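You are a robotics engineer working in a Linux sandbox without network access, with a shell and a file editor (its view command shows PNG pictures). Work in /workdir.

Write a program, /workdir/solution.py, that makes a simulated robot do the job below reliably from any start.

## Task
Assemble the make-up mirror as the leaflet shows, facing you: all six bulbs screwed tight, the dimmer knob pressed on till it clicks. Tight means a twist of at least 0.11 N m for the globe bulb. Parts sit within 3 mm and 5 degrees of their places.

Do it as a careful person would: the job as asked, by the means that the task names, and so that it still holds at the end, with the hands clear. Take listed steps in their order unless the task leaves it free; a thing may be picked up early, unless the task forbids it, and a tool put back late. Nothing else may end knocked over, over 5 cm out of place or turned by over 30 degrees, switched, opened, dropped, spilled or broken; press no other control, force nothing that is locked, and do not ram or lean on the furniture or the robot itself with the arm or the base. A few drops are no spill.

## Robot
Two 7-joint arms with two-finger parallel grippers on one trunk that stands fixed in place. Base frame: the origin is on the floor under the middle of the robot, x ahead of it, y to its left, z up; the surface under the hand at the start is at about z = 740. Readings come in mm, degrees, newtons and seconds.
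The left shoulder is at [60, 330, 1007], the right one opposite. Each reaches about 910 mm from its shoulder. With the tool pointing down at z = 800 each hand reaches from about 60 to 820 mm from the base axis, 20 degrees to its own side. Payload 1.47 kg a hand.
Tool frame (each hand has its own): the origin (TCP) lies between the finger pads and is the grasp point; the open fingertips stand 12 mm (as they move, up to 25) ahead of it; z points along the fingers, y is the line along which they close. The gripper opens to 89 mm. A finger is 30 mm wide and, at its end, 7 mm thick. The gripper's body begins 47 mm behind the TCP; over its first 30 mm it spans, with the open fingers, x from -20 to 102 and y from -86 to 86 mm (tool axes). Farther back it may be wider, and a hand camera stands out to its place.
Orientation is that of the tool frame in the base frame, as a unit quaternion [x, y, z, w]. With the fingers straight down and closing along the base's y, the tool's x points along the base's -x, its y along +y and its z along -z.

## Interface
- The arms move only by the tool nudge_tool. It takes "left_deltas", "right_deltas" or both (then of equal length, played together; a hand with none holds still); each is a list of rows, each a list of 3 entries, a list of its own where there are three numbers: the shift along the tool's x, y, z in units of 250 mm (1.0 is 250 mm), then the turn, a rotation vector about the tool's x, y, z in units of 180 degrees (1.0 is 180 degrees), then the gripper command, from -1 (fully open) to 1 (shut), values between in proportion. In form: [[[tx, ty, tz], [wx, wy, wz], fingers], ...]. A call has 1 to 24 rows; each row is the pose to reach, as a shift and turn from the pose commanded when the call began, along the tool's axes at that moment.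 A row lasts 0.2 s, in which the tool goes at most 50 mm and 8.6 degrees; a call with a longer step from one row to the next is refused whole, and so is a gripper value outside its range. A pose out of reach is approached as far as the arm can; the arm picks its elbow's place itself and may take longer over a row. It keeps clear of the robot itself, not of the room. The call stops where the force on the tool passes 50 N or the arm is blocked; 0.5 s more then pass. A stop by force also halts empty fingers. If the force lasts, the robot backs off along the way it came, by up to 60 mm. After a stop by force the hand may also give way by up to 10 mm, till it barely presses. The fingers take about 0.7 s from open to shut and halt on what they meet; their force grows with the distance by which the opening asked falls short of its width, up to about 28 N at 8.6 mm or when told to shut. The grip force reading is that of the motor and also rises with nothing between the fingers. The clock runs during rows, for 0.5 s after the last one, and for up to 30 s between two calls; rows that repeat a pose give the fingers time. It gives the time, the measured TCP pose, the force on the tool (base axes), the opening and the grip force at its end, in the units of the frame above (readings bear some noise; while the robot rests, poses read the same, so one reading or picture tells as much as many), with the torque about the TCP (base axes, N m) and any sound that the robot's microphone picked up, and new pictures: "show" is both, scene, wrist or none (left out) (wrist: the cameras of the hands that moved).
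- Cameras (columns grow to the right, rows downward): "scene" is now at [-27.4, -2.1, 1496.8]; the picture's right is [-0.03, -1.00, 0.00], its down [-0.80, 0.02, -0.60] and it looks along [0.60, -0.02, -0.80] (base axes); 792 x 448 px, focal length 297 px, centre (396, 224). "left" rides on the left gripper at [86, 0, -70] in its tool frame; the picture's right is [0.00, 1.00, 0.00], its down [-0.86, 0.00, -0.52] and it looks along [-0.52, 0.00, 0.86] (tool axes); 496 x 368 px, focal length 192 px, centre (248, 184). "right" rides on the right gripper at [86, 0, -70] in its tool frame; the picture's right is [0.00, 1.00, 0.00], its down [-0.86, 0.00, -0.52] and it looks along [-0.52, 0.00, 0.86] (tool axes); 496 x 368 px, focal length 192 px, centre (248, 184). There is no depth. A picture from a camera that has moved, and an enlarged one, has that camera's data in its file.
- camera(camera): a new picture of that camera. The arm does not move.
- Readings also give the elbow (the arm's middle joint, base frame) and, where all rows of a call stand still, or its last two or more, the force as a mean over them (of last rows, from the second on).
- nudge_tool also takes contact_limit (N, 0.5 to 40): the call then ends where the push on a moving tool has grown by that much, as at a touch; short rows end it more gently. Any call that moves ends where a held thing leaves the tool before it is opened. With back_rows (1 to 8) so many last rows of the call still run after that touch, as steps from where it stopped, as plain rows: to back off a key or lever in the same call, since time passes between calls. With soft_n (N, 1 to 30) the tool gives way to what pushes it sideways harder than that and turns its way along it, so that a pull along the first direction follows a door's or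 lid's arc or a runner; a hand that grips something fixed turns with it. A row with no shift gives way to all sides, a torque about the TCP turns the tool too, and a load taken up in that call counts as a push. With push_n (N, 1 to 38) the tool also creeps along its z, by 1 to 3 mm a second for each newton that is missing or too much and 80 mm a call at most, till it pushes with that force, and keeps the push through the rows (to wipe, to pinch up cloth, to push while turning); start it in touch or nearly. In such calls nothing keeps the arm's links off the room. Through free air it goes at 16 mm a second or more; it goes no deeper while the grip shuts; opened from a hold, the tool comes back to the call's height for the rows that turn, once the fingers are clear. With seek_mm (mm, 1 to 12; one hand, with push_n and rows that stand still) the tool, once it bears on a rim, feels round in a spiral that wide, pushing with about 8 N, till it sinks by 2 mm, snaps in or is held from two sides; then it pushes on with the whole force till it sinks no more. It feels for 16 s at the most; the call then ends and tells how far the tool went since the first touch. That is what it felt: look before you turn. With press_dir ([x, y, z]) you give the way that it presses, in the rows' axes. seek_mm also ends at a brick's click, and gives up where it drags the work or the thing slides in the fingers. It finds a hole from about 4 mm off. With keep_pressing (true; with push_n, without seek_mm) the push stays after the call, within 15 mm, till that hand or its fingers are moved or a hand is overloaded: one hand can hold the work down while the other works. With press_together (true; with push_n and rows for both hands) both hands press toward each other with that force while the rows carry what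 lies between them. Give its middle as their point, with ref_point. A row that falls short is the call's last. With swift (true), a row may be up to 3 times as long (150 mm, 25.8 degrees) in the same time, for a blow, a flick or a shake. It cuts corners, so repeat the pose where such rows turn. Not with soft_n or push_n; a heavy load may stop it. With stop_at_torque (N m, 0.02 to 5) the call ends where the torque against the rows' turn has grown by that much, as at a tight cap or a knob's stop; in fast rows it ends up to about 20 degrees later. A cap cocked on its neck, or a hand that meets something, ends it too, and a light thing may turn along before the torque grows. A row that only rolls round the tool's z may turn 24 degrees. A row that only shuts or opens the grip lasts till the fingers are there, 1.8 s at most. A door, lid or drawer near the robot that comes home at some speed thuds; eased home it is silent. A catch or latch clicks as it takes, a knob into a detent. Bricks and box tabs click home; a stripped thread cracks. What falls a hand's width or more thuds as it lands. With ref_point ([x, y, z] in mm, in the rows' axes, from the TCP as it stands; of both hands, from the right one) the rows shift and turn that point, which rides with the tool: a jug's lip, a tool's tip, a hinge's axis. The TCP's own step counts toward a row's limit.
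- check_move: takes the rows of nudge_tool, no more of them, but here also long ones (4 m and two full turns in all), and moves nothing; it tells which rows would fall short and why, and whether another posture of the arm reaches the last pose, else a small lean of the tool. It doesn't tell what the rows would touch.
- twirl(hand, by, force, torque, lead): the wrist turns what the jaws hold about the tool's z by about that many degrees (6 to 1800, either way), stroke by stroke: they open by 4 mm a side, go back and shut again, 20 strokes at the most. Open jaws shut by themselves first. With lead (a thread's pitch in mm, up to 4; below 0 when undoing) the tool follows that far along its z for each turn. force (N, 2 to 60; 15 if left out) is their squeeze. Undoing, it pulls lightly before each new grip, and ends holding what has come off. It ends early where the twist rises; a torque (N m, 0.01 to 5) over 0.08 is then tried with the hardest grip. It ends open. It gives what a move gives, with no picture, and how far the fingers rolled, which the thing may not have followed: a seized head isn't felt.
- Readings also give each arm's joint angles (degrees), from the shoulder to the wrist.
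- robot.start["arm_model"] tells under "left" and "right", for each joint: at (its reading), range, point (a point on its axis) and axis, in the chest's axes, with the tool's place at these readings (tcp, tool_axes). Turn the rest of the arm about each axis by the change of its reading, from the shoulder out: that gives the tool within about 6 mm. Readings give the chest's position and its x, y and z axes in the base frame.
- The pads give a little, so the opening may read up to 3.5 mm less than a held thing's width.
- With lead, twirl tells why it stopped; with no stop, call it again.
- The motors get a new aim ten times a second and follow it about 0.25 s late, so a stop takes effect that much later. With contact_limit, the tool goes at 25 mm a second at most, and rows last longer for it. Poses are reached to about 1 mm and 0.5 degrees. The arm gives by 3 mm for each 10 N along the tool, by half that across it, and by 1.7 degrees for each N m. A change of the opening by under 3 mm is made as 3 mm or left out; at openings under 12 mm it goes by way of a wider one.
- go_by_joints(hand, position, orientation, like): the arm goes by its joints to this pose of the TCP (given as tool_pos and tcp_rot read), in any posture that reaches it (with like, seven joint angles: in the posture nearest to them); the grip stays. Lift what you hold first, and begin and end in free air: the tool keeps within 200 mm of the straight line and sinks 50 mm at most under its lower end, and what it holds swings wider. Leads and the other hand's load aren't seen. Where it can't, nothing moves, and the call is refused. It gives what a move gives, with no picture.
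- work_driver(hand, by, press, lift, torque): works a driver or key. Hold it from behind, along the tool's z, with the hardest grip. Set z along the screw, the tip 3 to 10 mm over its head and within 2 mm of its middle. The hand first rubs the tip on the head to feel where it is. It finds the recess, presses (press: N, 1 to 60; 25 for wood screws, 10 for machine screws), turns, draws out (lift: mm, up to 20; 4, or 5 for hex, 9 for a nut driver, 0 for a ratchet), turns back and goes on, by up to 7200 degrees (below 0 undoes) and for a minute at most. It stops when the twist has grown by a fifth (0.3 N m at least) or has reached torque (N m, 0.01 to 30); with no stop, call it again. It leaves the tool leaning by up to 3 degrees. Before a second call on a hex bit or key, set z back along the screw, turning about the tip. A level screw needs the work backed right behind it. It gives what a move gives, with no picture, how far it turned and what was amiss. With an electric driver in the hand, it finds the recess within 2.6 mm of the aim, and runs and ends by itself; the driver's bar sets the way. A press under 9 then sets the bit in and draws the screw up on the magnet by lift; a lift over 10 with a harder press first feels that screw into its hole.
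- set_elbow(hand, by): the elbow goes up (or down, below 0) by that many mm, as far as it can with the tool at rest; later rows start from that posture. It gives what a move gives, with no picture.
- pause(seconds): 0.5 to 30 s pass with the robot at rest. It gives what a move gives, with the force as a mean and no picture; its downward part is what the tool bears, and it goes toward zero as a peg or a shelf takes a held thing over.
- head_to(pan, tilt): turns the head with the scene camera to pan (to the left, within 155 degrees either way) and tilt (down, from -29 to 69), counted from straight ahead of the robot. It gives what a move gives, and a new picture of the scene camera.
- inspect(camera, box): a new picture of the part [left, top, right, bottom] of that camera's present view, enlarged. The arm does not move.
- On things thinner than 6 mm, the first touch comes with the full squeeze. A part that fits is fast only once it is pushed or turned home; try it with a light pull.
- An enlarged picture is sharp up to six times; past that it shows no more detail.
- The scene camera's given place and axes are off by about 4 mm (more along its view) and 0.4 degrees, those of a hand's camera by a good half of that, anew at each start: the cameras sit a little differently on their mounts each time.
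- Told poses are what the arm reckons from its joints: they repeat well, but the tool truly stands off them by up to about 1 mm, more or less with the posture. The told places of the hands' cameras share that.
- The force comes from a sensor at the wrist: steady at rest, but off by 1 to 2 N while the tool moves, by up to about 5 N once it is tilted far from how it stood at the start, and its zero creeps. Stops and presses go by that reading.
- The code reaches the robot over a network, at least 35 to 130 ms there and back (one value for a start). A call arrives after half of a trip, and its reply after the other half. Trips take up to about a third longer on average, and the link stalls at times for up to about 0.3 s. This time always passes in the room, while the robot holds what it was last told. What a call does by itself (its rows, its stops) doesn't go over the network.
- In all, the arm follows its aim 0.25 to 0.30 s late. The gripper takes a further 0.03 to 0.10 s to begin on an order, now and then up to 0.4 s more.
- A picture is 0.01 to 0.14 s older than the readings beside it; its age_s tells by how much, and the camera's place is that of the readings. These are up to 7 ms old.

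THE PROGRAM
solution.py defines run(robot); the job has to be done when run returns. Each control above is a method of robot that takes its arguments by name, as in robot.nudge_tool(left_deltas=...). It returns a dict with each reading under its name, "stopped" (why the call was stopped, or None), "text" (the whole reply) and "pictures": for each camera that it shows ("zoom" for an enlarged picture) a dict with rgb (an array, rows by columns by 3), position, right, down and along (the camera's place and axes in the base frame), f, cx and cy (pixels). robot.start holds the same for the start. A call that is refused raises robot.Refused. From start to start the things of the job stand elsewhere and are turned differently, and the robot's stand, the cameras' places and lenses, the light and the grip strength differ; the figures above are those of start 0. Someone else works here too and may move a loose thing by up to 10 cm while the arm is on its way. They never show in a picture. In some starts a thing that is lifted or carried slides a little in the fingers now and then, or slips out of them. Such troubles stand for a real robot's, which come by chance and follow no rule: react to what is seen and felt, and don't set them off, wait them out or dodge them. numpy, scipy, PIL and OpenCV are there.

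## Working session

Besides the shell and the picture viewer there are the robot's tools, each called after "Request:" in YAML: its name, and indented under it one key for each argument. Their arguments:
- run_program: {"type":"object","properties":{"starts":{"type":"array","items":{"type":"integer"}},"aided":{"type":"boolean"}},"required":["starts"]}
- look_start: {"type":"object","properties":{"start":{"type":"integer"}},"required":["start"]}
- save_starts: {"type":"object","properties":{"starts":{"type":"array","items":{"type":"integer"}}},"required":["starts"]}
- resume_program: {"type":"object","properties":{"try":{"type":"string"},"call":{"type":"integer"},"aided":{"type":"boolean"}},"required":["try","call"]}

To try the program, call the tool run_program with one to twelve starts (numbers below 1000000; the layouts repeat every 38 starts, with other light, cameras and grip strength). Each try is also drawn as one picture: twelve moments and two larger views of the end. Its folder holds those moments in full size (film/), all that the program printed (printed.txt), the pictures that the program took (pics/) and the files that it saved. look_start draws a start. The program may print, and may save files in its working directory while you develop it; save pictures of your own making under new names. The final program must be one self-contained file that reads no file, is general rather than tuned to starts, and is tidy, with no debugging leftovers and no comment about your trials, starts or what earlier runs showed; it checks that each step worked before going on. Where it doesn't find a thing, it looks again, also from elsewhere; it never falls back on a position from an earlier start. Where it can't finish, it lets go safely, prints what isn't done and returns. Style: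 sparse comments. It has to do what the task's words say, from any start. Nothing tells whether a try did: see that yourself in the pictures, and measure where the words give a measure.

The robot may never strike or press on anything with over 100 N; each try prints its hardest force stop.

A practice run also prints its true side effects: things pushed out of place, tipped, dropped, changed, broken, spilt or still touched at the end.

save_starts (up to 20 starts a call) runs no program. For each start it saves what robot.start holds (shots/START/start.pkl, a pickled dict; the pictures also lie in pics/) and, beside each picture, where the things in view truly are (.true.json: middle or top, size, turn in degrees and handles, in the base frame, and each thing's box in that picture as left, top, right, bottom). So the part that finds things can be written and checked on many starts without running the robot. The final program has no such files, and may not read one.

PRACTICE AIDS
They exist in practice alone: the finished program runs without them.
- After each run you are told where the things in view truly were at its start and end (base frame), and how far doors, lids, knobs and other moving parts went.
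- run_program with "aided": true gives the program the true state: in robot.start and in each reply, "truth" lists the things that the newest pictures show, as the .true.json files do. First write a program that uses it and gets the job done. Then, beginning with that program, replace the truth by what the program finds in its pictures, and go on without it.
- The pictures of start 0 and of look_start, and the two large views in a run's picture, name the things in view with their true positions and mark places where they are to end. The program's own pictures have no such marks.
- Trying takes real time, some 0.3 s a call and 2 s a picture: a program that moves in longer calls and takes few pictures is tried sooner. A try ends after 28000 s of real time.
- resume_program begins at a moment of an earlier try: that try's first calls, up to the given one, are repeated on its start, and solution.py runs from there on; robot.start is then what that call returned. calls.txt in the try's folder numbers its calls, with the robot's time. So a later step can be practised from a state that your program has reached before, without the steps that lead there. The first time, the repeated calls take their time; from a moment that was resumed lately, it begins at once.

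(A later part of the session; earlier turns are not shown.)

```bash
cd /workdir; grep -n -B12 -A40 "^Setback" runs/041_start26/log.txt | grep -v "go_b" | cut -c1-230; echo ------; grep -n -B10 -A12 "^Setback" runs/041_start25/log.txt | grep -v "go_b" | cut -c1-230
```

```text
222-#212 t=320.4 nudg10 R contact_limit=2.5 p=[603.3 -313.9 800.6] F=[-1.5 -0.8 1.5] T=[-0.04 -0.26 -0.18] op=39.6 q=[16 52 -41 84 61 95 30] stopped in row 10 (right hand): the force on the tool changed by as much as was asked; th
223-#213 t=321.4 nudg1 R  p=[603.2 -313.9 800.6] F=[-1.8 -0.7 1.2] T=[-0.02 -0.25 -0.17] op=50.8 q=[16 52 -41 84 61 95 30] 
224-#214 t=322.6 nudg3 R  p=[618.3 -354.2 848.5] F=[-1.6 -0.7 1.1] T=[-0.02 -0.21 -0.17] op=50.8 q=[9 52 -41 74 58 102 33] 
228->> raise_frame left
229-#219 t=330.1 nudg9 L  p=[446.0 115.7 889.7] F=[-0.3 0.1 -0.2] T=[-0.05 -0.01 0.05] op=47.6 q=[14 0 -6 142 75 56 -44] 
230-#221 t=331.5 nudg3 L  p=[449.1 97.4 809.3] F=[-0.1 -0.2 0.1] T=[0.02 0.00 0.04] op=47.6 q=[16 15 -4 139 86 54 -58] 
231-#222 t=333.0 nudg6 L contact_limit=6 p=[449.5 87.0 802.4] F=[-0.2 -0.7 0.3] T=[0.08 0.01 0.03] op=47.6 q=[16 16 -3 138 88 52 -58] stopped in row 4 (left hand): the force on the tool changed by as much as was asked; the command
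232-!! raise_frame: the fingers met something by the frame
233-!! fit_frame: the fingers met something by the frame
234:Setback: the fingers met something by the frame.
235->> clear_hand left
236-#223 t=336.3 nudg5 L contact_limit=15 p=[446.5 141.2 839.4] F=[-0.4 -0.1 0.2] T=[0.01 -0.02 0.07] op=48.1 q=[12 8 -8 142 77 58 -54] 
237->> clear_hand right
238->> survey
241-== saved c231 at call 231
242->> fit_frame
243->> raise_frame left
250-#239 t=351.5 nudg3 L  p=[448.0 98.8 808.1] F=[-0.2 -0.4 0.1] T=[0.03 -0.02 0.05] op=48.1 q=[37 16 -26 139 89 58 122] 
251-#240 t=353.6 nudg6 L contact_limit=6 p=[450.0 74.1 792.2] F=[-0.2 -0.1 0.2] T=[0.01 0.00 0.05] op=47.6 q=[38 20 -24 137 94 58 120] 
252-#242 t=354.8 nudg1 L  p=[450.4 75.0 792.4] F=[-0.4 1.3 0.2] T=[-0.42 -0.11 0.09] op=34.5 q=[38 21 -24 137 94 59 120] 
253-#243 t=358.4 nudg15 L  p=[453.0 26.1 930.0] F=[0.6 1.6 -1.0] T=[-0.02 0.07 0.00] op=20.0 q=[43 -0 -20 136 78 48 147] 
254-#244 t=359.5 nudg1 L  p=[453.2 25.6 929.6] F=[-0.1 2.0 -1.5] T=[-0.01 0.01 0.09] op=26.0 q=[43 -0 -21 136 78 48 147] 
255-#245 t=361.1 nudg5 L  p=[454.8 -3.5 908.3] F=[-0.2 1.4 -1.8] T=[-0.02 0.00 0.08] op=26.5 q=[45 5 -18 134 84 46 144] 
256-#246 t=362.1 nudg1 L  p=[454.8 -3.3 908.5] F=[-0.3 0.2 0.3] T=[-0.29 -0.03 0.14] op=20.0 q=[44 5 -18 134 85 47 143] 
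257-#247 t=364.2 nudg7 L  p=[455.2 -4.8 998.9] F=[-0.2 -0.3 -5.1] T=[0.39 0.01 0.05] op=20.0 q=[44 -5 -17 131 70 47 161] 
258->> hand_over left
262-#251 t=369.1 nudg2 L  p=[448.4 -13.3 1108.8] F=[-0.3 -0.2 -4.6] T=[0.09 -0.05 0.00] op=20.0 q=[78 12 -43 82 8 89 126] 
263-   check_frame: grasp [0.0 98.6 -1.4] [-3.1 125.2 -126.6]
264-#253 t=373.6 nudg16 R  p=[448.1 -161.4 1047.5] F=[-2.9 -1.9 3.6] T=[-0.56 0.01 -0.37] op=44.9 q=[-8 2 -5 136 82 101 40] 
265-#254 t=378.0 nudg16 R contact_limit=6 p=[448.5 -72.0 1052.9] F=[-3.0 -1.9 3.4] T=[-0.54 0.00 -0.40] op=44.9 q=[-1 -0 2 138 93 91 41] 
266-#255 t=379.2 nudg1 R  p=[448.3 -72.0 1052.9] F=[-4.1 -1.9 3.5] T=[-0.50 -0.03 -0.37] op=20.0 q=[-1 -0 2 138 93 91 41] 
267-#256 t=380.3 nudg1 L  p=[448.9 -13.3 1108.9] F=[-0.1 -0.1 0.1] T=[0.03 -0.03 0.00] op=49.7 q=[78 12 -43 82 8 89 126] 
268-#257 t=381.7 nudg4 L  p=[448.3 -14.7 1193.4] F=[-0.1 -0.3 0.0] T=[0.04 -0.01 0.00] op=49.7 q=[70 21 -42 56 14 107 124] 
269->> insert_frame right
270-#258 t=384.6 nudg10 R  p=[652.7 -71.5 1060.3] F=[-2.8 -1.3 -0.9] T=[-0.82 -0.04 -0.37] op=20.0 q=[-0 33 2 91 90 89 57] 
271-#259 t=385.9 nudg3 R  p=[652.4 -71.1 1037.5] F=[-2.9 -1.8 -1.6] T=[-0.82 -0.04 -0.39] op=20.0 q=[-0 35 2 90 89 89 54] 
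272-   check_frame: grasp [62.3 43.8 0.2] [69.1 -69.3 -69.1]
273-#262 t=388.5 nudg7 R  p=[606.6 -90.9 1016.7] F=[-2.9 -1.9 -1.4] T=[-0.88 0.04 -0.38] op=20.0 q=[-4 32 3 102 90 94 35] 
274-#263 t=390.6 nudg8 R contact_limit=2 p=[607.1 -91.7 1009.3] F=[-3.1 -1.8 -0.3] T=[-0.83 -0.01 -0.40] op=20.0 q=[-4 33 3 102 90 95 34] stopped in row 7 (right hand): the force on the tool changed by as much as was asked; the co
------
117->> look_round left
120->> take left dish
121-#132 t=179.1 nudg7 L  p=[634.0 376.0 850.0] F=[-0.2 0.4 0.1] T=[-0.06 -0.03 0.00] op=66.9 q=[-17 28 14 100 -9 53 -59] 
122-#134 t=180.8 nudg1 L  p=[634.4 374.5 810.8] F=[0.1 0.3 0.1] T=[-0.04 0.02 0.01] op=66.9 q=[-16 32 14 101 -9 48 -58] 
123-#135 t=182.7 nudg8 L contact_limit=5 p=[635.4 374.9 792.9] F=[-0.2 0.5 1.6] T=[-0.02 -0.04 0.01] op=67.2 q=[-16 33 13 103 -10 45 -57] stopped in row 7 (left hand): the force on the tool changed by as much as was asked; the com
124-!! take: the fingers met something by the dish
125-!! fit_dish: the fingers met something by the dish
126:Setback: the fingers met something by the dish.
127->> clear_hand left
128-#136 t=185.9 nudg5 L contact_limit=15 p=[633.2 374.3 856.9] F=[-0.2 0.2 0.1] T=[-0.03 -0.03 0.00] op=66.9 q=[-17 27 14 100 -8 53 -59] 
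129->> clear_hand right
130->> survey
134-== saved c145 at call 145
135->> fit_dish
136->> look_round left
137-#146 t=196.5 nudg10 L  p=[624.5 382.0 918.0] F=[1.0 -1.3 0.8] T=[0.21 0.19 0.05] op=88.8 q=[5 9 -14 123 44 29 -71] 
138->> take left dish
```

View /workdir/runs/041_start26/film.png

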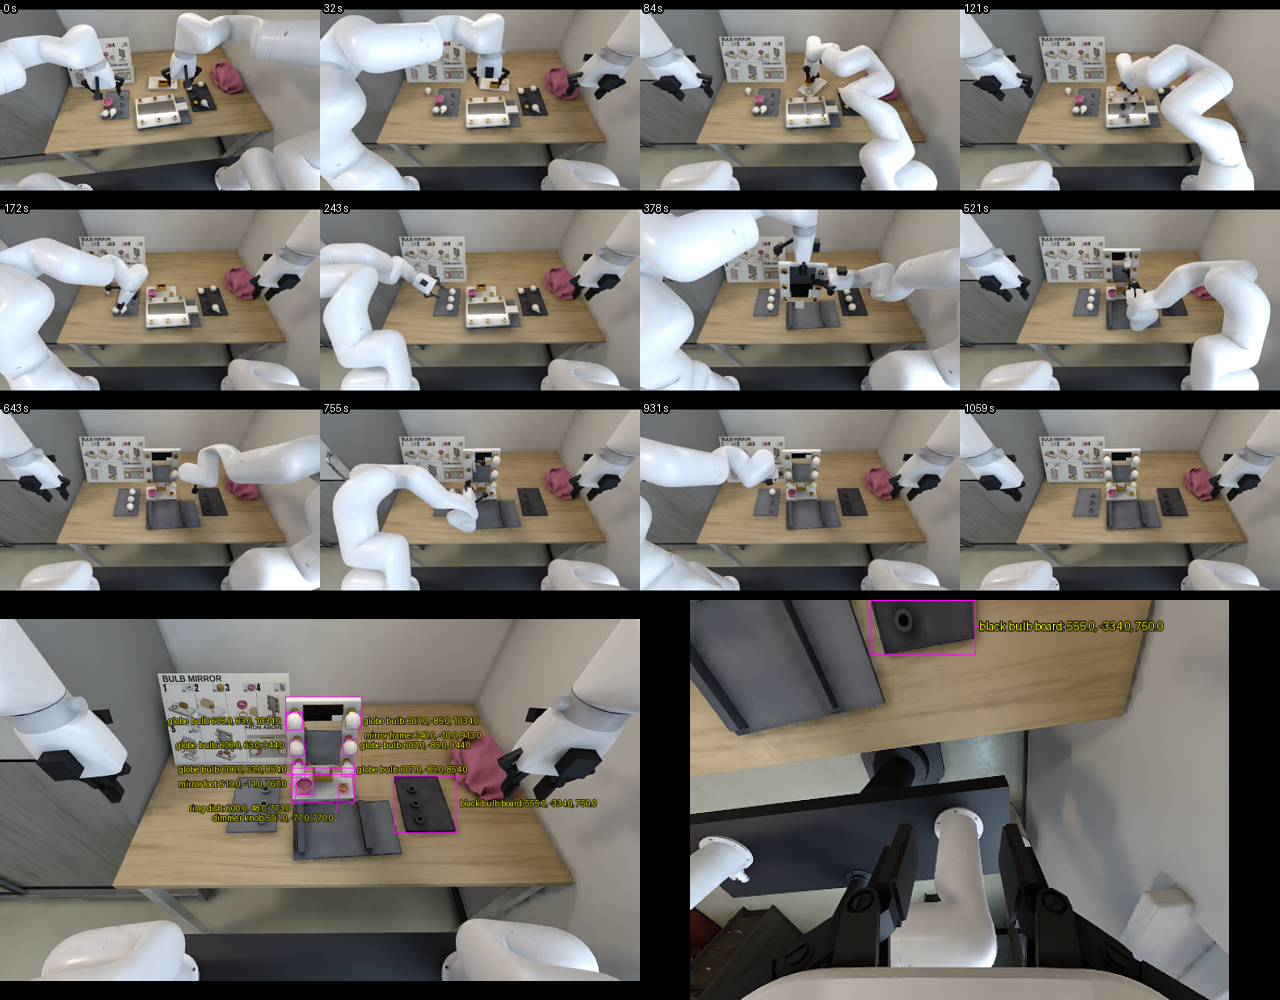

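```bash
cd /workdir && wc -l src/*.py && ls
```

```text
   107 src/a_math.py
   414 src/b_arm.py
   276 src/c_picture.py
   151 src/d_parts.py
   224 src/e_find.py
   351 src/f_bench.py
   158 src/g_job.py
   177 src/h_foot.py
   176 src/i_frame.py
   195 src/j_bulbs.py
   108 src/k_run.py
  2337 total
dev
pics
runs
shots
solution.py
src
start0
v
```

```bash
cd /workdir && cat src/a_math.py src/b_arm.py src/c_picture.py
```

```text
"""Assembles the make-up mirror: foot, knob, dish, frame, then six bulbs."""
import cv2
import numpy as np
from scipy.spatial.transform import Rotation

X, Y, Z = np.eye(3)
TABLE = 740.0


class Trouble(Exception):
    """A step did not work out."""


class Cramped(Trouble):
    """There is no room or reach for a move."""


class Moved(Trouble):
    """A thing is not where it was seen."""


class Slipped(Trouble):
    """A held thing left the fingers."""


# ---------------------------------------------------------------- geometry

def norm(v):
    return np.linalg.norm(v, axis=-1)


def unit(v):
    v = np.asarray(v, float)
    return v / np.maximum(norm(v), 1e-9)[..., None]


def wrap(degrees, period=360):
    return (degrees + period / 2) % period - period / 2


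def angle(a, b):
    return np.degrees(np.arccos(np.clip(unit(a) @ unit(b), -1, 1)))


def pose(position=(0, 0, 0), rotation=np.eye(3)):
    T = np.eye(4)
    T[:3, :3], T[:3, 3] = rotation, position
    return T


def shift(*v):
    return pose(np.ravel(v))


def turn(axis, degrees, about=(0, 0, 0)):
    R = Rotation.from_rotvec(unit(axis) * np.radians(degrees)).as_matrix()
    return pose(about - R @ about, R)


def twist(v):
    """Pose from a shift in mm and a rotation vector in degrees."""
    return pose(v[:3], Rotation.from_rotvec(v[3:], degrees=True).as_matrix())


def pointing(position, z, x):
    z = unit(z)
    x = unit(x - z * (x @ z))
    return pose(position, np.column_stack([x, np.cross(z, x), z]))


def flat(x, y, z, yaw):
    return shift(x, y, z) @ turn(Z, yaw)


def heading(degrees):
    return turn(Z, degrees)[:3, 0]


def yaw_of(T):
    return np.degrees(np.arctan2(T[1, 0], T[0, 0]))


def inv(T):
    return np.linalg.inv(T)


def apply(T, points):
    return np.asarray(points, float) @ T[:3, :3].T + T[:3, 3]


def rotvec(R):
    return Rotation.from_matrix(R[..., :3, :3]).as_rotvec(degrees=True)


def rolled(A, B):
    """How far B is rolled on from A about their z."""
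    return (yaw_of(inv(A) @ B) + 20) % 360 - 20


def between(poses, step, swing):
    """Poses along straight lines through the given ones, without the first."""
    out = []
    for A, B in zip(poses, poses[1:]):
        w, d = rotvec(inv(A) @ B), B[:3, 3] - A[:3, 3]
        n = int(np.ceil(max(norm(d) / step, norm(w) / swing, 1e-3)))
        out += [shift(d * s) @ A @ twist(np.r_[0, 0, 0, w * s]) for s in np.arange(1, n + 1) / n]
    return out


# ---------------------------------------------------------------- the room and the arms

PARKED = np.radians([-8, -42, 0, 130, 0, 92, 0])


def tip_depth(width):
    return np.interp(width, [0, 18, 48, 70, 89], [24, 25, 23, 18.5, 12])


def hand_balls(width):
    """Spheres (x, y, z, radius) in the tool frame that stand for the hand."""
    tip, half = tip_depth(width), width / 2
    knuckle = np.array([np.interp(width, [18, 48, 89], v) for v in ([50, 62, 76], [-46, -54, -68])])
    root = np.array([half + 12, tip - 48])
    finger = [(x, half + 3.5, tip - 3.5, 3.6) for x in (-12, -4, 4, 12)]
    finger += [(x, half + 6.5, tip - back, 6.6) for x in (-9.5, 0, 9.5) for back in (15, 27, 39)]
    finger += [(x, half + 2, tip - back, 2) for x in (-14, 14) for back in (10, 20, 30, 40)]
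    finger += [(0, *(root + (knuckle - root) * s), 12) for s in (0, .5, 1)]
    finger += [(0, 50, -80, 14), (4, 28, -71, 25), (4, 24, -105, 30)] + [(x, y, -52, 5) for x in (-16, 24) for y in (7, 21)]
    body = [(4, 0, -71, 25), (0, 0, -135, 42), (90, 0, -80, 21), (60, 0, -100, 20), (-42, 0, -100, 20)]
    return np.array(finger + [(x, -y, z, r) for x, y, z, r in finger] + body)


def alike(A, B):
    return (np.abs(A - B)[:3] < (.3, .3, .3, 90)).all()


def as_balls(shape):
    rows = []
    for T, half, rounding in shape:
        half = (half[0], *half)[-3:]
        r = min(half)
        ticks = [np.linspace(r - h, h - r, 1 + int(np.ceil((h - r) / 14))) for h in half]
        rows += [(*p, r + rounding) for p in apply(T, np.stack(np.meshgrid(*ticks), -1).reshape(-1, 3))]
    return np.array(rows)


class Room:
    """Named obstacles, each a list of (pose, half sizes, rounding): boxes or, with two sizes, cylinders."""

    def __init__(self, things):
        self.things = things

    def clearance(self, centres, radii, skip=(), extra=()):
        """The smallest gap between each set of spheres and the obstacles."""
        gap = np.full(centres.shape[:-2], 200.0)
        points = centres.reshape(-1, 3).astype('f4')
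        if not len(points):
            return gap
        low, high = points.min(0) - 150, points.max(0) + 150
        boxes = [b for name, bs in self.things.items() if name not in skip for b in bs]
        for T, half, radius in boxes + list(extra):
            span = np.abs(T[:3, :3]) @ (half[0], *half)[-3:] + radius
            if np.any(T[:3, 3] + span < low) or np.any(T[:3, 3] - span > high):
                continue
            B = inv(T).astype('f4')
            d = np.abs(B[:3, :3] @ points.T + B[:3, 3:])
            d = (d if len(half) == 3 else np.stack([np.hypot(d[0], d[1]), d[2]])) - np.array(half, 'f4')[:, None]
            d = np.sqrt((np.maximum(d, 0) ** 2).sum(0)) + np.minimum(d.max(0), 0)
            gap = np.minimum(gap, (d.reshape(centres.shape[:-1]) - radii).min(-1) - radius)
        return gap

    def hand_clearance(self, poses, balls, skip=()):
        poses = np.asarray(poses)
        centres = balls[:, :3] @ np.swapaxes(poses[..., :3, :3], -1, -2) + poses[..., None, :3, 3]
        return self.clearance(centres, balls[:, 3], skip)


class Chain:
    """Kinematics of one arm, for many postures at once."""

    RADII = np.array([70, 62, 60, 58, 58, 58, 55, 50, 48, 46, 46, 46, 45, 44, 42])

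    def __init__(self, model, chest):
        self.zero, self.limits = np.radians(model['at']), np.radians(model['range'])
        self.points = apply(chest, model['point'])
        self.axes = unit(model['axis']) @ chest[:3, :3].T
        self.tool = chest @ pose(model['tcp'], Rotation.from_matrix(np.array(model['tool_axes']).T).as_matrix())
        self.skew = np.array([np.cross(np.eye(3), a) for a in self.axes])
        self.skew2 = self.skew @ self.skew

    def forward(self, q):
        n = len(q)
        R, t = np.tile(np.eye(3), (n, 1, 1)), np.zeros((n, 3))
        points, axes = np.empty((n, 7, 3)), np.empty((n, 7, 3))
        sin, cos = np.sin(q - self.zero)[..., None, None], np.cos(q - self.zero)[..., None, None]
        for i in range(7):
            points[:, i], axes[:, i] = R @ self.points[i] + t, R @ self.axes[i]
            R = R @ (np.eye(3) + sin[:, i] * self.skew[i] + (1 - cos[:, i]) * self.skew2[i])
            t = points[:, i] - R @ self.points[i]
        T = np.zeros((n, 4, 4))
        T[:, :3, :3], T[:, :3, 3], T[:, 3, 3] = R, t, 1
        return T @ self.tool, points, axes

    def step(self, q, goal, damping=1e-5):
        T, points, axes = self.forward(q)
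        J = np.concatenate([np.cross(axes, T[:, None, :3, 3] - points) / 1000, axes], 2)
        E = goal[..., :3, :3] @ T[:, :3, :3].transpose(0, 2, 1)
        w = (E[:, [2, 0, 1], [1, 2, 0]] - E[:, [1, 2, 0], [2, 0, 1]]) / 2
        w = unit(w) * np.arctan2(norm(w), (np.trace(E, axis1=1, axis2=2) - 1) / 2)[:, None]
        e = np.c_[(goal[..., :3, 3] - T[:, :3, 3]) / 1000, w]
        dq = (J @ np.linalg.solve(J.transpose(0, 2, 1) @ J + damping * np.eye(6), e[..., None]))[..., 0]
        dq /= np.maximum(1, np.abs(dq).max(1, keepdims=True) / .5)
        return q + dq, norm(e * [1000, 1000, 1000, 100, 100, 100])

    def margin(self, q):
        room = np.degrees(np.minimum(q - self.limits[:, 0], self.limits[:, 1] - q))
        room[..., 3] = np.minimum(room[..., 3], np.degrees(q[..., 3]) - 28)
        return room.min(-1)

    def solve(self, goal, seeds):
        q = seeds
        for i in range(24):
            q, error = self.step(q, goal, 1e-3 if i < 14 else 1e-6)
        q = wrap(q, 2 * np.pi)
        return q[(error < .2) & (self.margin(q) > 0)]

    def follow(self, q, poses):
        """Postures that the arm passes along these poses, and the worst miss."""
        path, worst = [q], np.zeros(len(q))
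        for T in poses:
            for _ in range(3):
                q, error = self.step(q, T)
            path.append(q)
            worst = np.maximum(worst, error)
        return np.stack(path, 1), worst

    def links(self, q):
        """Tool poses and the centres of spheres that stand for the arm."""
        T, p, a = self.forward(q.reshape(-1, 7))
        shoulder, upper, elbow, wrist, flange, z = p[:, 1], p[:, 2], p[:, 3], p[:, 4], p[:, 6], T[:, :3, 2]
        fore = a[:, 4] * np.sign(((elbow - wrist) * a[:, 4]).sum(1))[:, None]
        centres = np.stack([shoulder, shoulder * .67 + upper * .33, shoulder * .33 + upper * .67,
                            upper * .5 + elbow * .5, elbow + 45 * a[:, 3], elbow - 45 * a[:, 3],
                            wrist + 280 * fore, wrist + 200 * fore, wrist + 120 * fore, wrist + 50 * fore,
                            wrist + 40 * a[:, 5], wrist - 40 * a[:, 5],
                            flange - 105 * z, flange - 65 * z, flange - 25 * z], 1)
        return T.reshape(*q.shape[:-1], 4, 4), centres.reshape(*q.shape[:-1], -1, 3)


class Arm:
    """One arm with its hand and camera."""

    def __init__(self, job, side):
        self.job, self.side, self.room = job, side, job.room
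        self.sign = 1 if side == 'left' else -1
        start = job.robot.start
        self.chain = Chain(start['arm_model'][side], pose(start['chest position'], np.array(start['chest axes']).T))
        self.width = self.reading('opening')
        self.held, self.grasp, self.source, self.vain = None, np.eye(4), None, []
        self.bias = np.zeros(3)
        self.bias = start['pictures'][side]['position'] - apply(self.pose, (86, 0, -70))
        self.camera = Camera(job, side, lambda: self.pose)
        self.other = None

    def reading(self, name):
        return np.array(self.job.state[f'{self.side}_{name}'], float)

    @property
    def pose(self):
        return pose(self.reading('tool_pos') + self.bias, Rotation.from_quat(self.reading('tcp_rot')).as_matrix())

    @property
    def joints(self):
        return np.radians(self.reading('joint angles'))

    @property
    def opening(self):
        return float(self.reading('opening'))

    @property
    def twist(self):
        return self.reading('torque') @ self.pose[:3, 2]

    @property
    def parked(self):
        return np.abs(self.joints - PARKED).max() < .3

    def balls(self, width=None):
        width = max(self.width, self.opening) if width is None else width
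        if not self.held:
            return hand_balls(width)
        load = as_balls(SHAPES[self.held.split()[0]])
        return np.vstack([hand_balls(width), np.c_[apply(inv(self.grasp), load[:, :3]), load[:, 3]]])

    @property
    def load(self):
        """The pose of the held thing."""
        return self.pose @ inv(self.grasp)

    def strain(self, poses):
        """A rough cost for poses near the end of the arm's reach."""
        poses = np.asarray(poses)
        stretch = norm(poses[..., :3, 3] - 269 * poses[..., :3, 2] - self.chain.points[1])
        return np.where(stretch > 725, np.inf, (np.maximum(0, stretch - 620) + np.maximum(0, 300 - stretch)) / 25)

    def as_obstacle(self):
        T, centres = self.chain.links(self.joints)
        hand = [(T @ shift(0, 0, -70), (20, 70, 45), 15), (T @ shift(70, 0, -85), (15, 0, 0), 22),
                (T @ shift(0, 0, -5), (10, self.opening / 2 + 8, 22), 7)]
        return [(shift(c), (0, 0, 0), r) for c, r in zip(centres, Chain.RADII)] + hand

    def gaps(self, q, skip=(), width=None):
        """Clearance of the arm's links and of the hand in these postures."""
        T, centres = self.chain.links(q)
        balls, other = self.balls(width), self.other.as_obstacle()
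        hand = balls[:, :3] @ np.swapaxes(T[..., :3, :3], -1, -2) + T[..., None, :3, 3]
        base = [(shift(*self.chain.points[0, :2], 850), (0, 0, 160), 75)]
        arm = np.minimum(self.room.clearance(centres[..., 1:, :], Chain.RADII[1:], (), other),
                         self.room.clearance(centres[..., 8:, :], Chain.RADII[8:], self.room.things, base))
        return arm, self.room.clearance(hand, balls[:, 3], skip, other + base)

    # -- plain moves

    def rows(self, steps, **options):
        fingers = float(np.clip(1 - 2 * self.width / 89, -1, 1))
        rows = [[(S[:3, 3] / 250).tolist(), (rotvec(S) / 180).tolist(), fingers] for S in steps]
        stopped = self.job.call('nudge_tool', **{f'{self.side}_deltas': rows}, **options)['stopped']
        if stopped and 'left the tool' in stopped:
            raise Slipped('a thing slipped out of the fingers')
        return stopped

    def move(self, *poses, step=45, swing=8, settle=0, width=None, **options):
        """Goes along straight lines; tells whether a touch stopped it."""
        self.width = self.width if width is None else width
        path = between([self.pose, *poses], step, swing)
        path += path[-1:] * settle
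        while path:
            back = inv(self.pose)
            if self.rows([back @ T for T in path[:24]], **options):
                if not options:
                    raise Trouble('the arm was stopped')
                return True
            if 'out of reach' in self.job.state['text']:
                raise Trouble('a pose was out of reach')
            path = path[24:]
        return False

    def roll(self, degrees, advance=0., pace=22, axis=np.eye(4), **options):
        """Rolls the hand about the z of a pose in its own frame; tells whether something stopped it."""
        n = max(1, int(np.ceil(abs(degrees) / pace)))
        step = axis @ shift(0, 0, advance / n) @ turn(Z, degrees / n) @ inv(axis)
        for count in map(len, np.array_split(range(n), -(-n // 23))):
            if self.rows([np.linalg.matrix_power(step, min(i + 1, count)) for i in range(count + 1)], **options):
                return True
        return False

    def press(self, way, force, rows=2, **options):
        self.rows([np.eye(4)] * rows, push_n=force, press_dir=(way @ self.pose[:3, :3]).tolist(), **options)

    def insert(self, goal, way, short, force=5, step=2):
        """Carries the held thing to a pose, feeling for the hole if it stops short; tells whether it got there."""
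        def left():
            return (goal - self.load)[:3, 3] @ way

        self.move(goal @ self.grasp, step=step, settle=1, contact_limit=2.5)
        for seek in (False, True):
            if seek and left() > short:
                self.press(way, force, seek_mm=4)
            before = np.inf
            while short < left() < before - 1.5:
                before = left()
                self.press(way, force, 4)
        return left() <= short

    def grip(self, width):
        self.width = width
        self.rows([np.eye(4)])
        return self.opening

    # -- planned moves

    def rate(self, paths, misses, skip, width):
< truncated lines 383-496 >
...arm kept to them."""
        for goal in way:
            poses = self.chain.forward(np.linspace(self.joints, goal, 9))[0]
            swing, way_on = norm(rotvec(inv(poses[:-1]) @ poses[1:])).sum(), norm(np.diff(poses[:, :3, 3], axis=0)).sum()
            legs = 1 + int(max(np.degrees(np.abs(goal - self.joints).max()) / 40, swing / 36, way_on / 200))
            for q in np.linspace(self.joints, goal, legs + 1)[1:]:
                T, centres = self.chain.links(q)
                stopped = self.job.call('go_by_joints', hand=self.side, position=T[:3, 3].tolist(),
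                                        orientation=Rotation.from_matrix(T[:3, :3]).as_quat().tolist(),
                                        like=np.degrees(q).tolist())['stopped']
                if stopped:
                    raise (Slipped if 'left the tool' in stopped else Trouble)(stopped)
                if norm(self.chain.links(self.joints)[1] - centres).max() > 45:
                    return False
        return True

    def park(self):
        """Draws the arm back beside the table, out of the scene camera's view."""
        for _ in range(3):
            way = [] if self.parked else self.route([PARKED], [0])[2]
            if way is not None and self.go(way):
                return
        raise Trouble(f'the {self.side} arm finds no way back')

    def travel(self, *poses, **options):
        self.reach([(0, poses)], **options)


# ---------------------------------------------------------------- pictures

# Weights on a picture's layers (light, red over blue, magenta over green) that tell a thing from its ground.
ANY, GOLD, PINK, WOOD = (0, 0, 0), (0, .6, -.5), (0, 0, 1), (0, 1, 0)
PALE, DARK, SHADE = (1, -.5, 0), (-.5, -1, 0), (-1, 0, 0)
LAYERS = np.float32([[1 / 3, 1, 1], [1 / 3, 0, -2], [1 / 3, -1, 1]])


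def camera_pose(shot):
    return pose(shot['position'], np.array([shot['right'], shot['down'], shot['along']]).T)


class Picture:
    def __init__(self, shot, camera):
        self.camera, self.told = camera, camera_pose(shot)
        self.f, self.middle = shot['f'], np.array([shot['cx'], shot['cy']]) - .5
        self.colours = cv2.GaussianBlur(shot['rgb'].astype('f4'), (0, 0), .8) + 12
        self.layers = np.log(self.colours) @ LAYERS

    @property
    def pose(self):
        return self.told @ twist(self.camera.mount)

    def project(self, points, view=None):
        v = apply(inv(self.pose) if view is None else view, points)
        return self.middle + self.f * v[..., :2] / np.maximum(v[..., 2:], 1)

    def shows(self, pixels, border=3):
        return ((pixels > border) & (pixels < np.array(self.layers.shape[1::-1]) - 1 - border)).all(-1)

    def at(self, pixels, plain=False):
        grid = np.ascontiguousarray(pixels, 'f4').reshape(len(pixels), -1, 2)
        values = cv2.remap(self.colours if plain else self.layers, grid, None, cv2.INTER_LINEAR, borderMode=cv2.BORDER_REPLICATE)
        return values.reshape(*pixels.shape[:-1], 3)

    def edges_near(self, pixels, normals, kinds, window):
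        """How far along each normal the best edge of its kind lies, and its strength."""
        s = np.arange(-window - 1.5, window + 1.6, .5)
        strips = sum(self.at(pixels[:, None] + normals[:, None] * s[:, None] + d * normals[:, None, ::-1] * [1, -1], True)
                     for d in (-1.5, 0, 1.5))
        strips = strips / strips.mean(1, keepdims=True) @ LAYERS
        strength, s = contrast(strips[:, :-4] - strips[:, 4:], kinds), s[2:-2]
        i = (np.tanh(strength / .6) * np.exp(-.5 * (s / window) ** 2))[:, 1:-1].argmax(1) + 1
        n = np.arange(len(i))
        for _ in range(2):
            i = np.clip(i + np.sign(strength[n, i + 1] - strength[n, i - 1]).astype(int) *
                        (strength[n, i] < np.maximum(strength[n, i - 1], strength[n, i + 1])), 1, len(s) - 2)
        a, b, c = strength[n, i - 1], strength[n, i], strength[n, i + 1]
        return s[i] + .25 * np.clip((a - c) / np.minimum(a - 2 * b + c, -1e-6), -2, 2), b

    def scale(self, point):
        """Pixels to the mm at this point."""
        return self.f / max(apply(inv(self.pose), point)[2], 20)

    def on_plane(self, pixel, point, normal=Z):
        T = self.pose
        ray = T[:3, :3] @ np.r_[(pixel - self.middle) / self.f, 1]
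        return T[:3, 3] + ray * ((point - T[:3, 3]) @ normal) / (ray @ normal)

    def from_above(self, centre, reach, cell):
        """The points of a level grid, what the picture shows there, and which of them it shows."""
        s = np.arange(-reach, reach + 1, cell)
        points = np.asarray(centre) + np.dstack([*np.meshgrid(s, s, indexing='ij'), np.zeros((len(s), len(s)))])
        pixels = self.project(points)
        return points, self.at(pixels), self.shows(pixels)

    def trace(self, edges, T):
        """Where a thing's edges fall: those in view, their pixels and their outward normals."""
        view = inv(self.pose) @ T
        u, along, out = (self.project(edges[:, :3] + .1 * d, view) for d in (0, edges[:, 3:6], edges[:, 6:9]))
        normals = unit((along - u)[:, ::-1] * [1, -1])
        normals *= np.sign(((out - u) * normals).sum(1))[:, None]
        ok = self.shows(u)
        return edges[ok], u[ok], normals[ok]

    def eye(self, T):
        return apply(inv(T), self.pose[:3, 3])


class Camera:
    """A camera, with the correction found for how it sits on its mount."""

    def __init__(self, job, name, carrier):
        self.job, self.name, self.carrier = job, name, carrier
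        self.lens = job.state['pictures'][name]
        self.size = np.array(self.lens['rgb'].shape[1::-1])
        self.offset = inv(carrier()) @ camera_pose(self.lens)
        self.mount = np.zeros(6)

    def pixels(self, points):
        v = apply(inv(self.carrier() @ self.offset), points)
        return [self.lens['cx'], self.lens['cy']] + self.lens['f'] * v[..., :2] / np.maximum(v[..., 2:], 20)

    def zoom(self, middle, half):
        middle = np.clip(middle, half, self.size - half)
        box = [int(round(b)) for b in np.r_[middle - half, middle + half]]
        return self.job.call('inspect', camera=self.name, box=box)['pictures']['zoom']

    def look(self, points, margin):
        """A picture enlarged to show these points and so many mm round them."""
        u = self.pixels(np.reshape(points, (-1, 1, 3)) + margin * np.vstack([np.eye(3), -np.eye(3)])).reshape(-1, 2)
        u = np.clip(u, 0, self.size)
        part = np.clip((np.ptp(u, axis=0) / self.size).max(), 1 / 6, 1)
        return Picture(self.zoom((u.min(0) + u.max(0)) / 2, self.size * part / 2), self)

    def overview(self, points):
        """One sharp picture of these points, put together from four enlarged ones."""
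        u = np.clip(self.pixels(points), 0, self.size)
        low, span = u.min(0), np.ptp(u, axis=0)
        half = self.size * min((span / self.size).max() / 4 + .005, .5)
        shots = [self.zoom(low + span * corner, half) for corner in ([.25, .25], [.75, .25], [.25, .75], [.75, .75])]
        f = shots[0]['f']
        k = f / self.lens['f']
        middle = ([self.lens['cx'], self.lens['cy']] - low) * k
        canvas = np.zeros((*(span[::-1] * k).astype(int), 3), np.uint8)
        for shot in shots:
            s = f / shot['f']
            place = np.c_[s * np.eye(2), middle - .5 - s * (np.array([shot['cx'], shot['cy']]) - .5)]
            cv2.warpAffine(np.ascontiguousarray(shot['rgb'], np.uint8), place, canvas.shape[1::-1], canvas,
                           borderMode=cv2.BORDER_TRANSPARENT)
        return Picture({**shots[0], 'rgb': canvas, 'cx': middle[0], 'cy': middle[1]}, self)


# Edges are rows of: point, direction along the edge, direction out of the thing, layer weights.

def edge_rows(points, along, out, kind):
    points = np.asarray(points, float)
    return np.hstack([points, *(np.broadcast_to(v, points.shape) for v in (along, out, kind))])


def spokes(n):
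    a = np.arange(n) * 2 * np.pi / n
    return np.c_[np.cos(a), np.sin(a), np.zeros(n)]


def line(a, b, out, kind, n=6):
    a, b = np.array(a, float), np.array(b, float)
    return edge_rows(a + (b - a) * np.linspace(.1, .9, n)[:, None], unit(b - a), out, kind)


def ring(centre, radius, kind, n=24, sense=1):
    out = spokes(n)
    return edge_rows(centre + radius * out, np.cross(Z, out), sense * out, kind)


def oblong(centre, half, kind, n=6, sense=1):
    return np.vstack([line(centre + (out + side) * (*half, 0), centre + (out - side) * (*half, 0), sense * out, kind, n)
                      for out, side in ((X, Y), (-X, Y), (Y, X), (-Y, X))])


def drum(eye, centre, radius, height, kind, n=24):
    """The outline of an upright cylinder whose top has this centre."""
    top, foot = ring(centre, radius, kind, n), ring(centre - height * Z, radius, kind, n)
    facing = ((eye - top[:, :3]) * top[:, 6:9]).sum(1) > 0
    rows = [top[~facing], foot[facing]]
    off = (eye - centre) * [1, 1, 0]
    if norm(off) > 3 * radius and norm(off) * height > .3 * radius * abs(eye[2] - centre[2]):
        cos = radius / norm(off)
        for s in (1, -1):
            out = unit(off) * cos + s * np.cross(Z, unit(off)) * np.sqrt(1 - cos ** 2)
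            rows.append(line(centre + radius * out, centre + radius * out - height * Z, out, kind, 3))
    return np.vstack(rows)


def block(eye, centre, half, kind, n=6, rounding=0):
    """The outline of a box."""
    centre, half, rows = np.array(centre, float), np.array(half, float), []
    for a, b, c in ((X, Y, Z), (Y, Z, X), (Z, X, Y)):
        for u, v in ((a, b), (a, -b), (-a, b), (-a, -b)):
            middle = centre + (u + v) * (half - rounding)
            if ((eye - middle) @ u > 0) != ((eye - middle) @ v > 0):
                out = unit(np.cross(c, eye - middle))
                out *= np.sign(out @ (u + v))
                middle += rounding * out
                rows.append(line(middle - c * half, middle + c * half, out, kind, max(2, int(n * (c @ half) / half.max()))))
    return np.vstack(rows)


def hoop(eye, centre, radius, thickness, kind, n=24):
    """Both outlines of a ring of round section."""
    rows = []
    for sense in (1, -1):
        e = ring(centre, radius, kind, n)
        out = unit(np.cross(e[:, 3:6], eye - e[:, :3]))
        out *= sense * np.sign((out * e[:, 6:9]).sum(1))[:, None]
        rows.append(edge_rows(e[:, :3] + thickness * out, e[:, 3:6], out, kind))
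    return np.vstack(rows)


def ball(eye, radius, kind, n=32):
    view = pointing((0, 0, 0), eye, np.cross(eye, (.3, .5, .1)))
    sink = radius ** 2 / norm(eye)
    out = apply(view, spokes(n))
    return edge_rows(sink * unit(eye) + np.sqrt(radius ** 2 - sink ** 2) * out, np.cross(unit(eye), out), out, kind)


def contrast(difference, kinds):
    """How much a step in the layers, from outside to inside, looks like each edge."""
    kinds = kinds.reshape(len(kinds), *[1] * (difference.ndim - 2), 3).astype('f4')
    return np.where(kinds.any(-1), (difference * kinds).sum(-1), norm(difference * np.float32([1, .7, .5])))


def match(picture, outline, poses, reach, cell=2):
    """The best of these poses, each tried shifted in its own plane: (score from 0 to 1, pose)."""
    best = (-1, poses[0])
    k = picture.scale(poses[0][:3, 3])
    s = np.arange(-(reach // cell), reach // cell + 1) * cell * k
    shifts = np.dstack(np.meshgrid(s, s)).reshape(-1, 2).astype('f4')
    for T in poses:
        every = outline(picture.eye(T))
        edges, u, normals = picture.trace(every, T)
        if len(edges) < max(6, .4 * len(every)):
            continue
        inner, outer = (picture.at((u + d * normals).astype('f4')[:, None] + shifts) for d in np.array([-1, 1]) * max(1.5, .8 * cell * k))
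        scores = np.tanh(contrast(inner - outer, edges[:, 9:]) / .3).sum(0) / max(len(edges), .75 * len(every))
        if scores.max() > best[0]:
            best = (scores.max(), T, shifts[scores.argmax()])
    if len(best) == 2:
        return best
    score, T, moved = best
    return score, pose(picture.on_plane(picture.project(T[:3, 3]) + moved, T[:3, 3], T[:3, 2]), T[:3, :3])


def evidence(picture, outline, T, blur=1):
    """How much more the picture speaks for a thing's edges than against them."""
    edges, u, normals = picture.trace(outline(picture.eye(T)), T)
    if not len(edges):
        return 0
    step = normals * max(1.5, blur * picture.scale(T[:3, 3]))
    return (np.tanh(contrast(picture.at(u - step) - picture.at(u + step), edges[:, 9:]) / .25) - .4).sum()


def fit(pictures, outline, T, spread, slack=3., mount=None):
    """Refines a pose till the outline lies on the pictures' edges: (share of it that does, pose).

    spread holds the pose's doubt along and about its own axes; mount, if given, that of the camera's mount."""
    camera, share = pictures[0].camera, 0
    doubt = np.r_[spread, np.zeros(6) if mount is None else mount]
    free, values, first = np.flatnonzero(doubt), np.zeros(12), camera.mount
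    for narrowing in (1, .8, .6, .4, .25, .15, 0, 0):
        now, rows, hits = T @ twist(values[:6]), [np.c_[np.diag(1 / doubt[free]), -values[free] / doubt[free]]], []
        for picture in pictures:
            edges, u, normals = picture.trace(outline(picture.eye(now)), now)
            if len(edges) < 6:
                continue
            k = picture.scale(now[:3, 3])
            close = max(1.2, .35 * k)
            window = max(2 * close, slack * narrowing * k)
            miss, strength = picture.edges_near(u, normals, edges[:, 9:], window)
            weight = np.clip(strength / .15 - .3, 0, 1) / (1 + (2.5 * miss / window) ** 2) / close
            hits.append((np.abs(miss) < close) & (strength > .06))
            slopes = []
            for step in np.eye(12)[free] * .05:
                lens = picture.told @ twist(picture.camera.mount + step[6:] * (picture.camera is camera))
                view = inv(lens) @ T @ twist(values[:6] + step[:6])
                slopes.append(((picture.project(edges[:, :3], view) - u) * normals).sum(1) / .05)
            rows.append(np.column_stack(slopes + [miss]) * weight[:, None])
        if not hits:
            break
        rows = np.vstack(rows)
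        values[free] += np.linalg.lstsq(rows[:, :-1], rows[:, -1], rcond=None)[0]
        camera.mount, share = first + values[6:], np.concatenate(hits).mean()
    return share, T @ twist(values[:6])


def blobs(picture, kind, radius, centre, reach, count):
    """Places on a level plane where the picture stands out from its surroundings."""
    cell = max(2, radius / 10)
    points, layers, seen = picture.from_above(centre, reach + 2 * radius, cell)
    value = layers @ np.float32(kind)
    value = cv2.GaussianBlur(value, (0, 0), .55 * radius / cell) - cv2.GaussianBlur(value, (0, 0), 1.3 * radius / cell)
    size = int(radius / cell) | 1
    peaks = (value >= cv2.dilate(value, np.ones((size, size)))) & seen & (norm(points - centre) < reach) & (value > .02)
    return points[peaks][np.argsort(-value[peaks])][:count]
```

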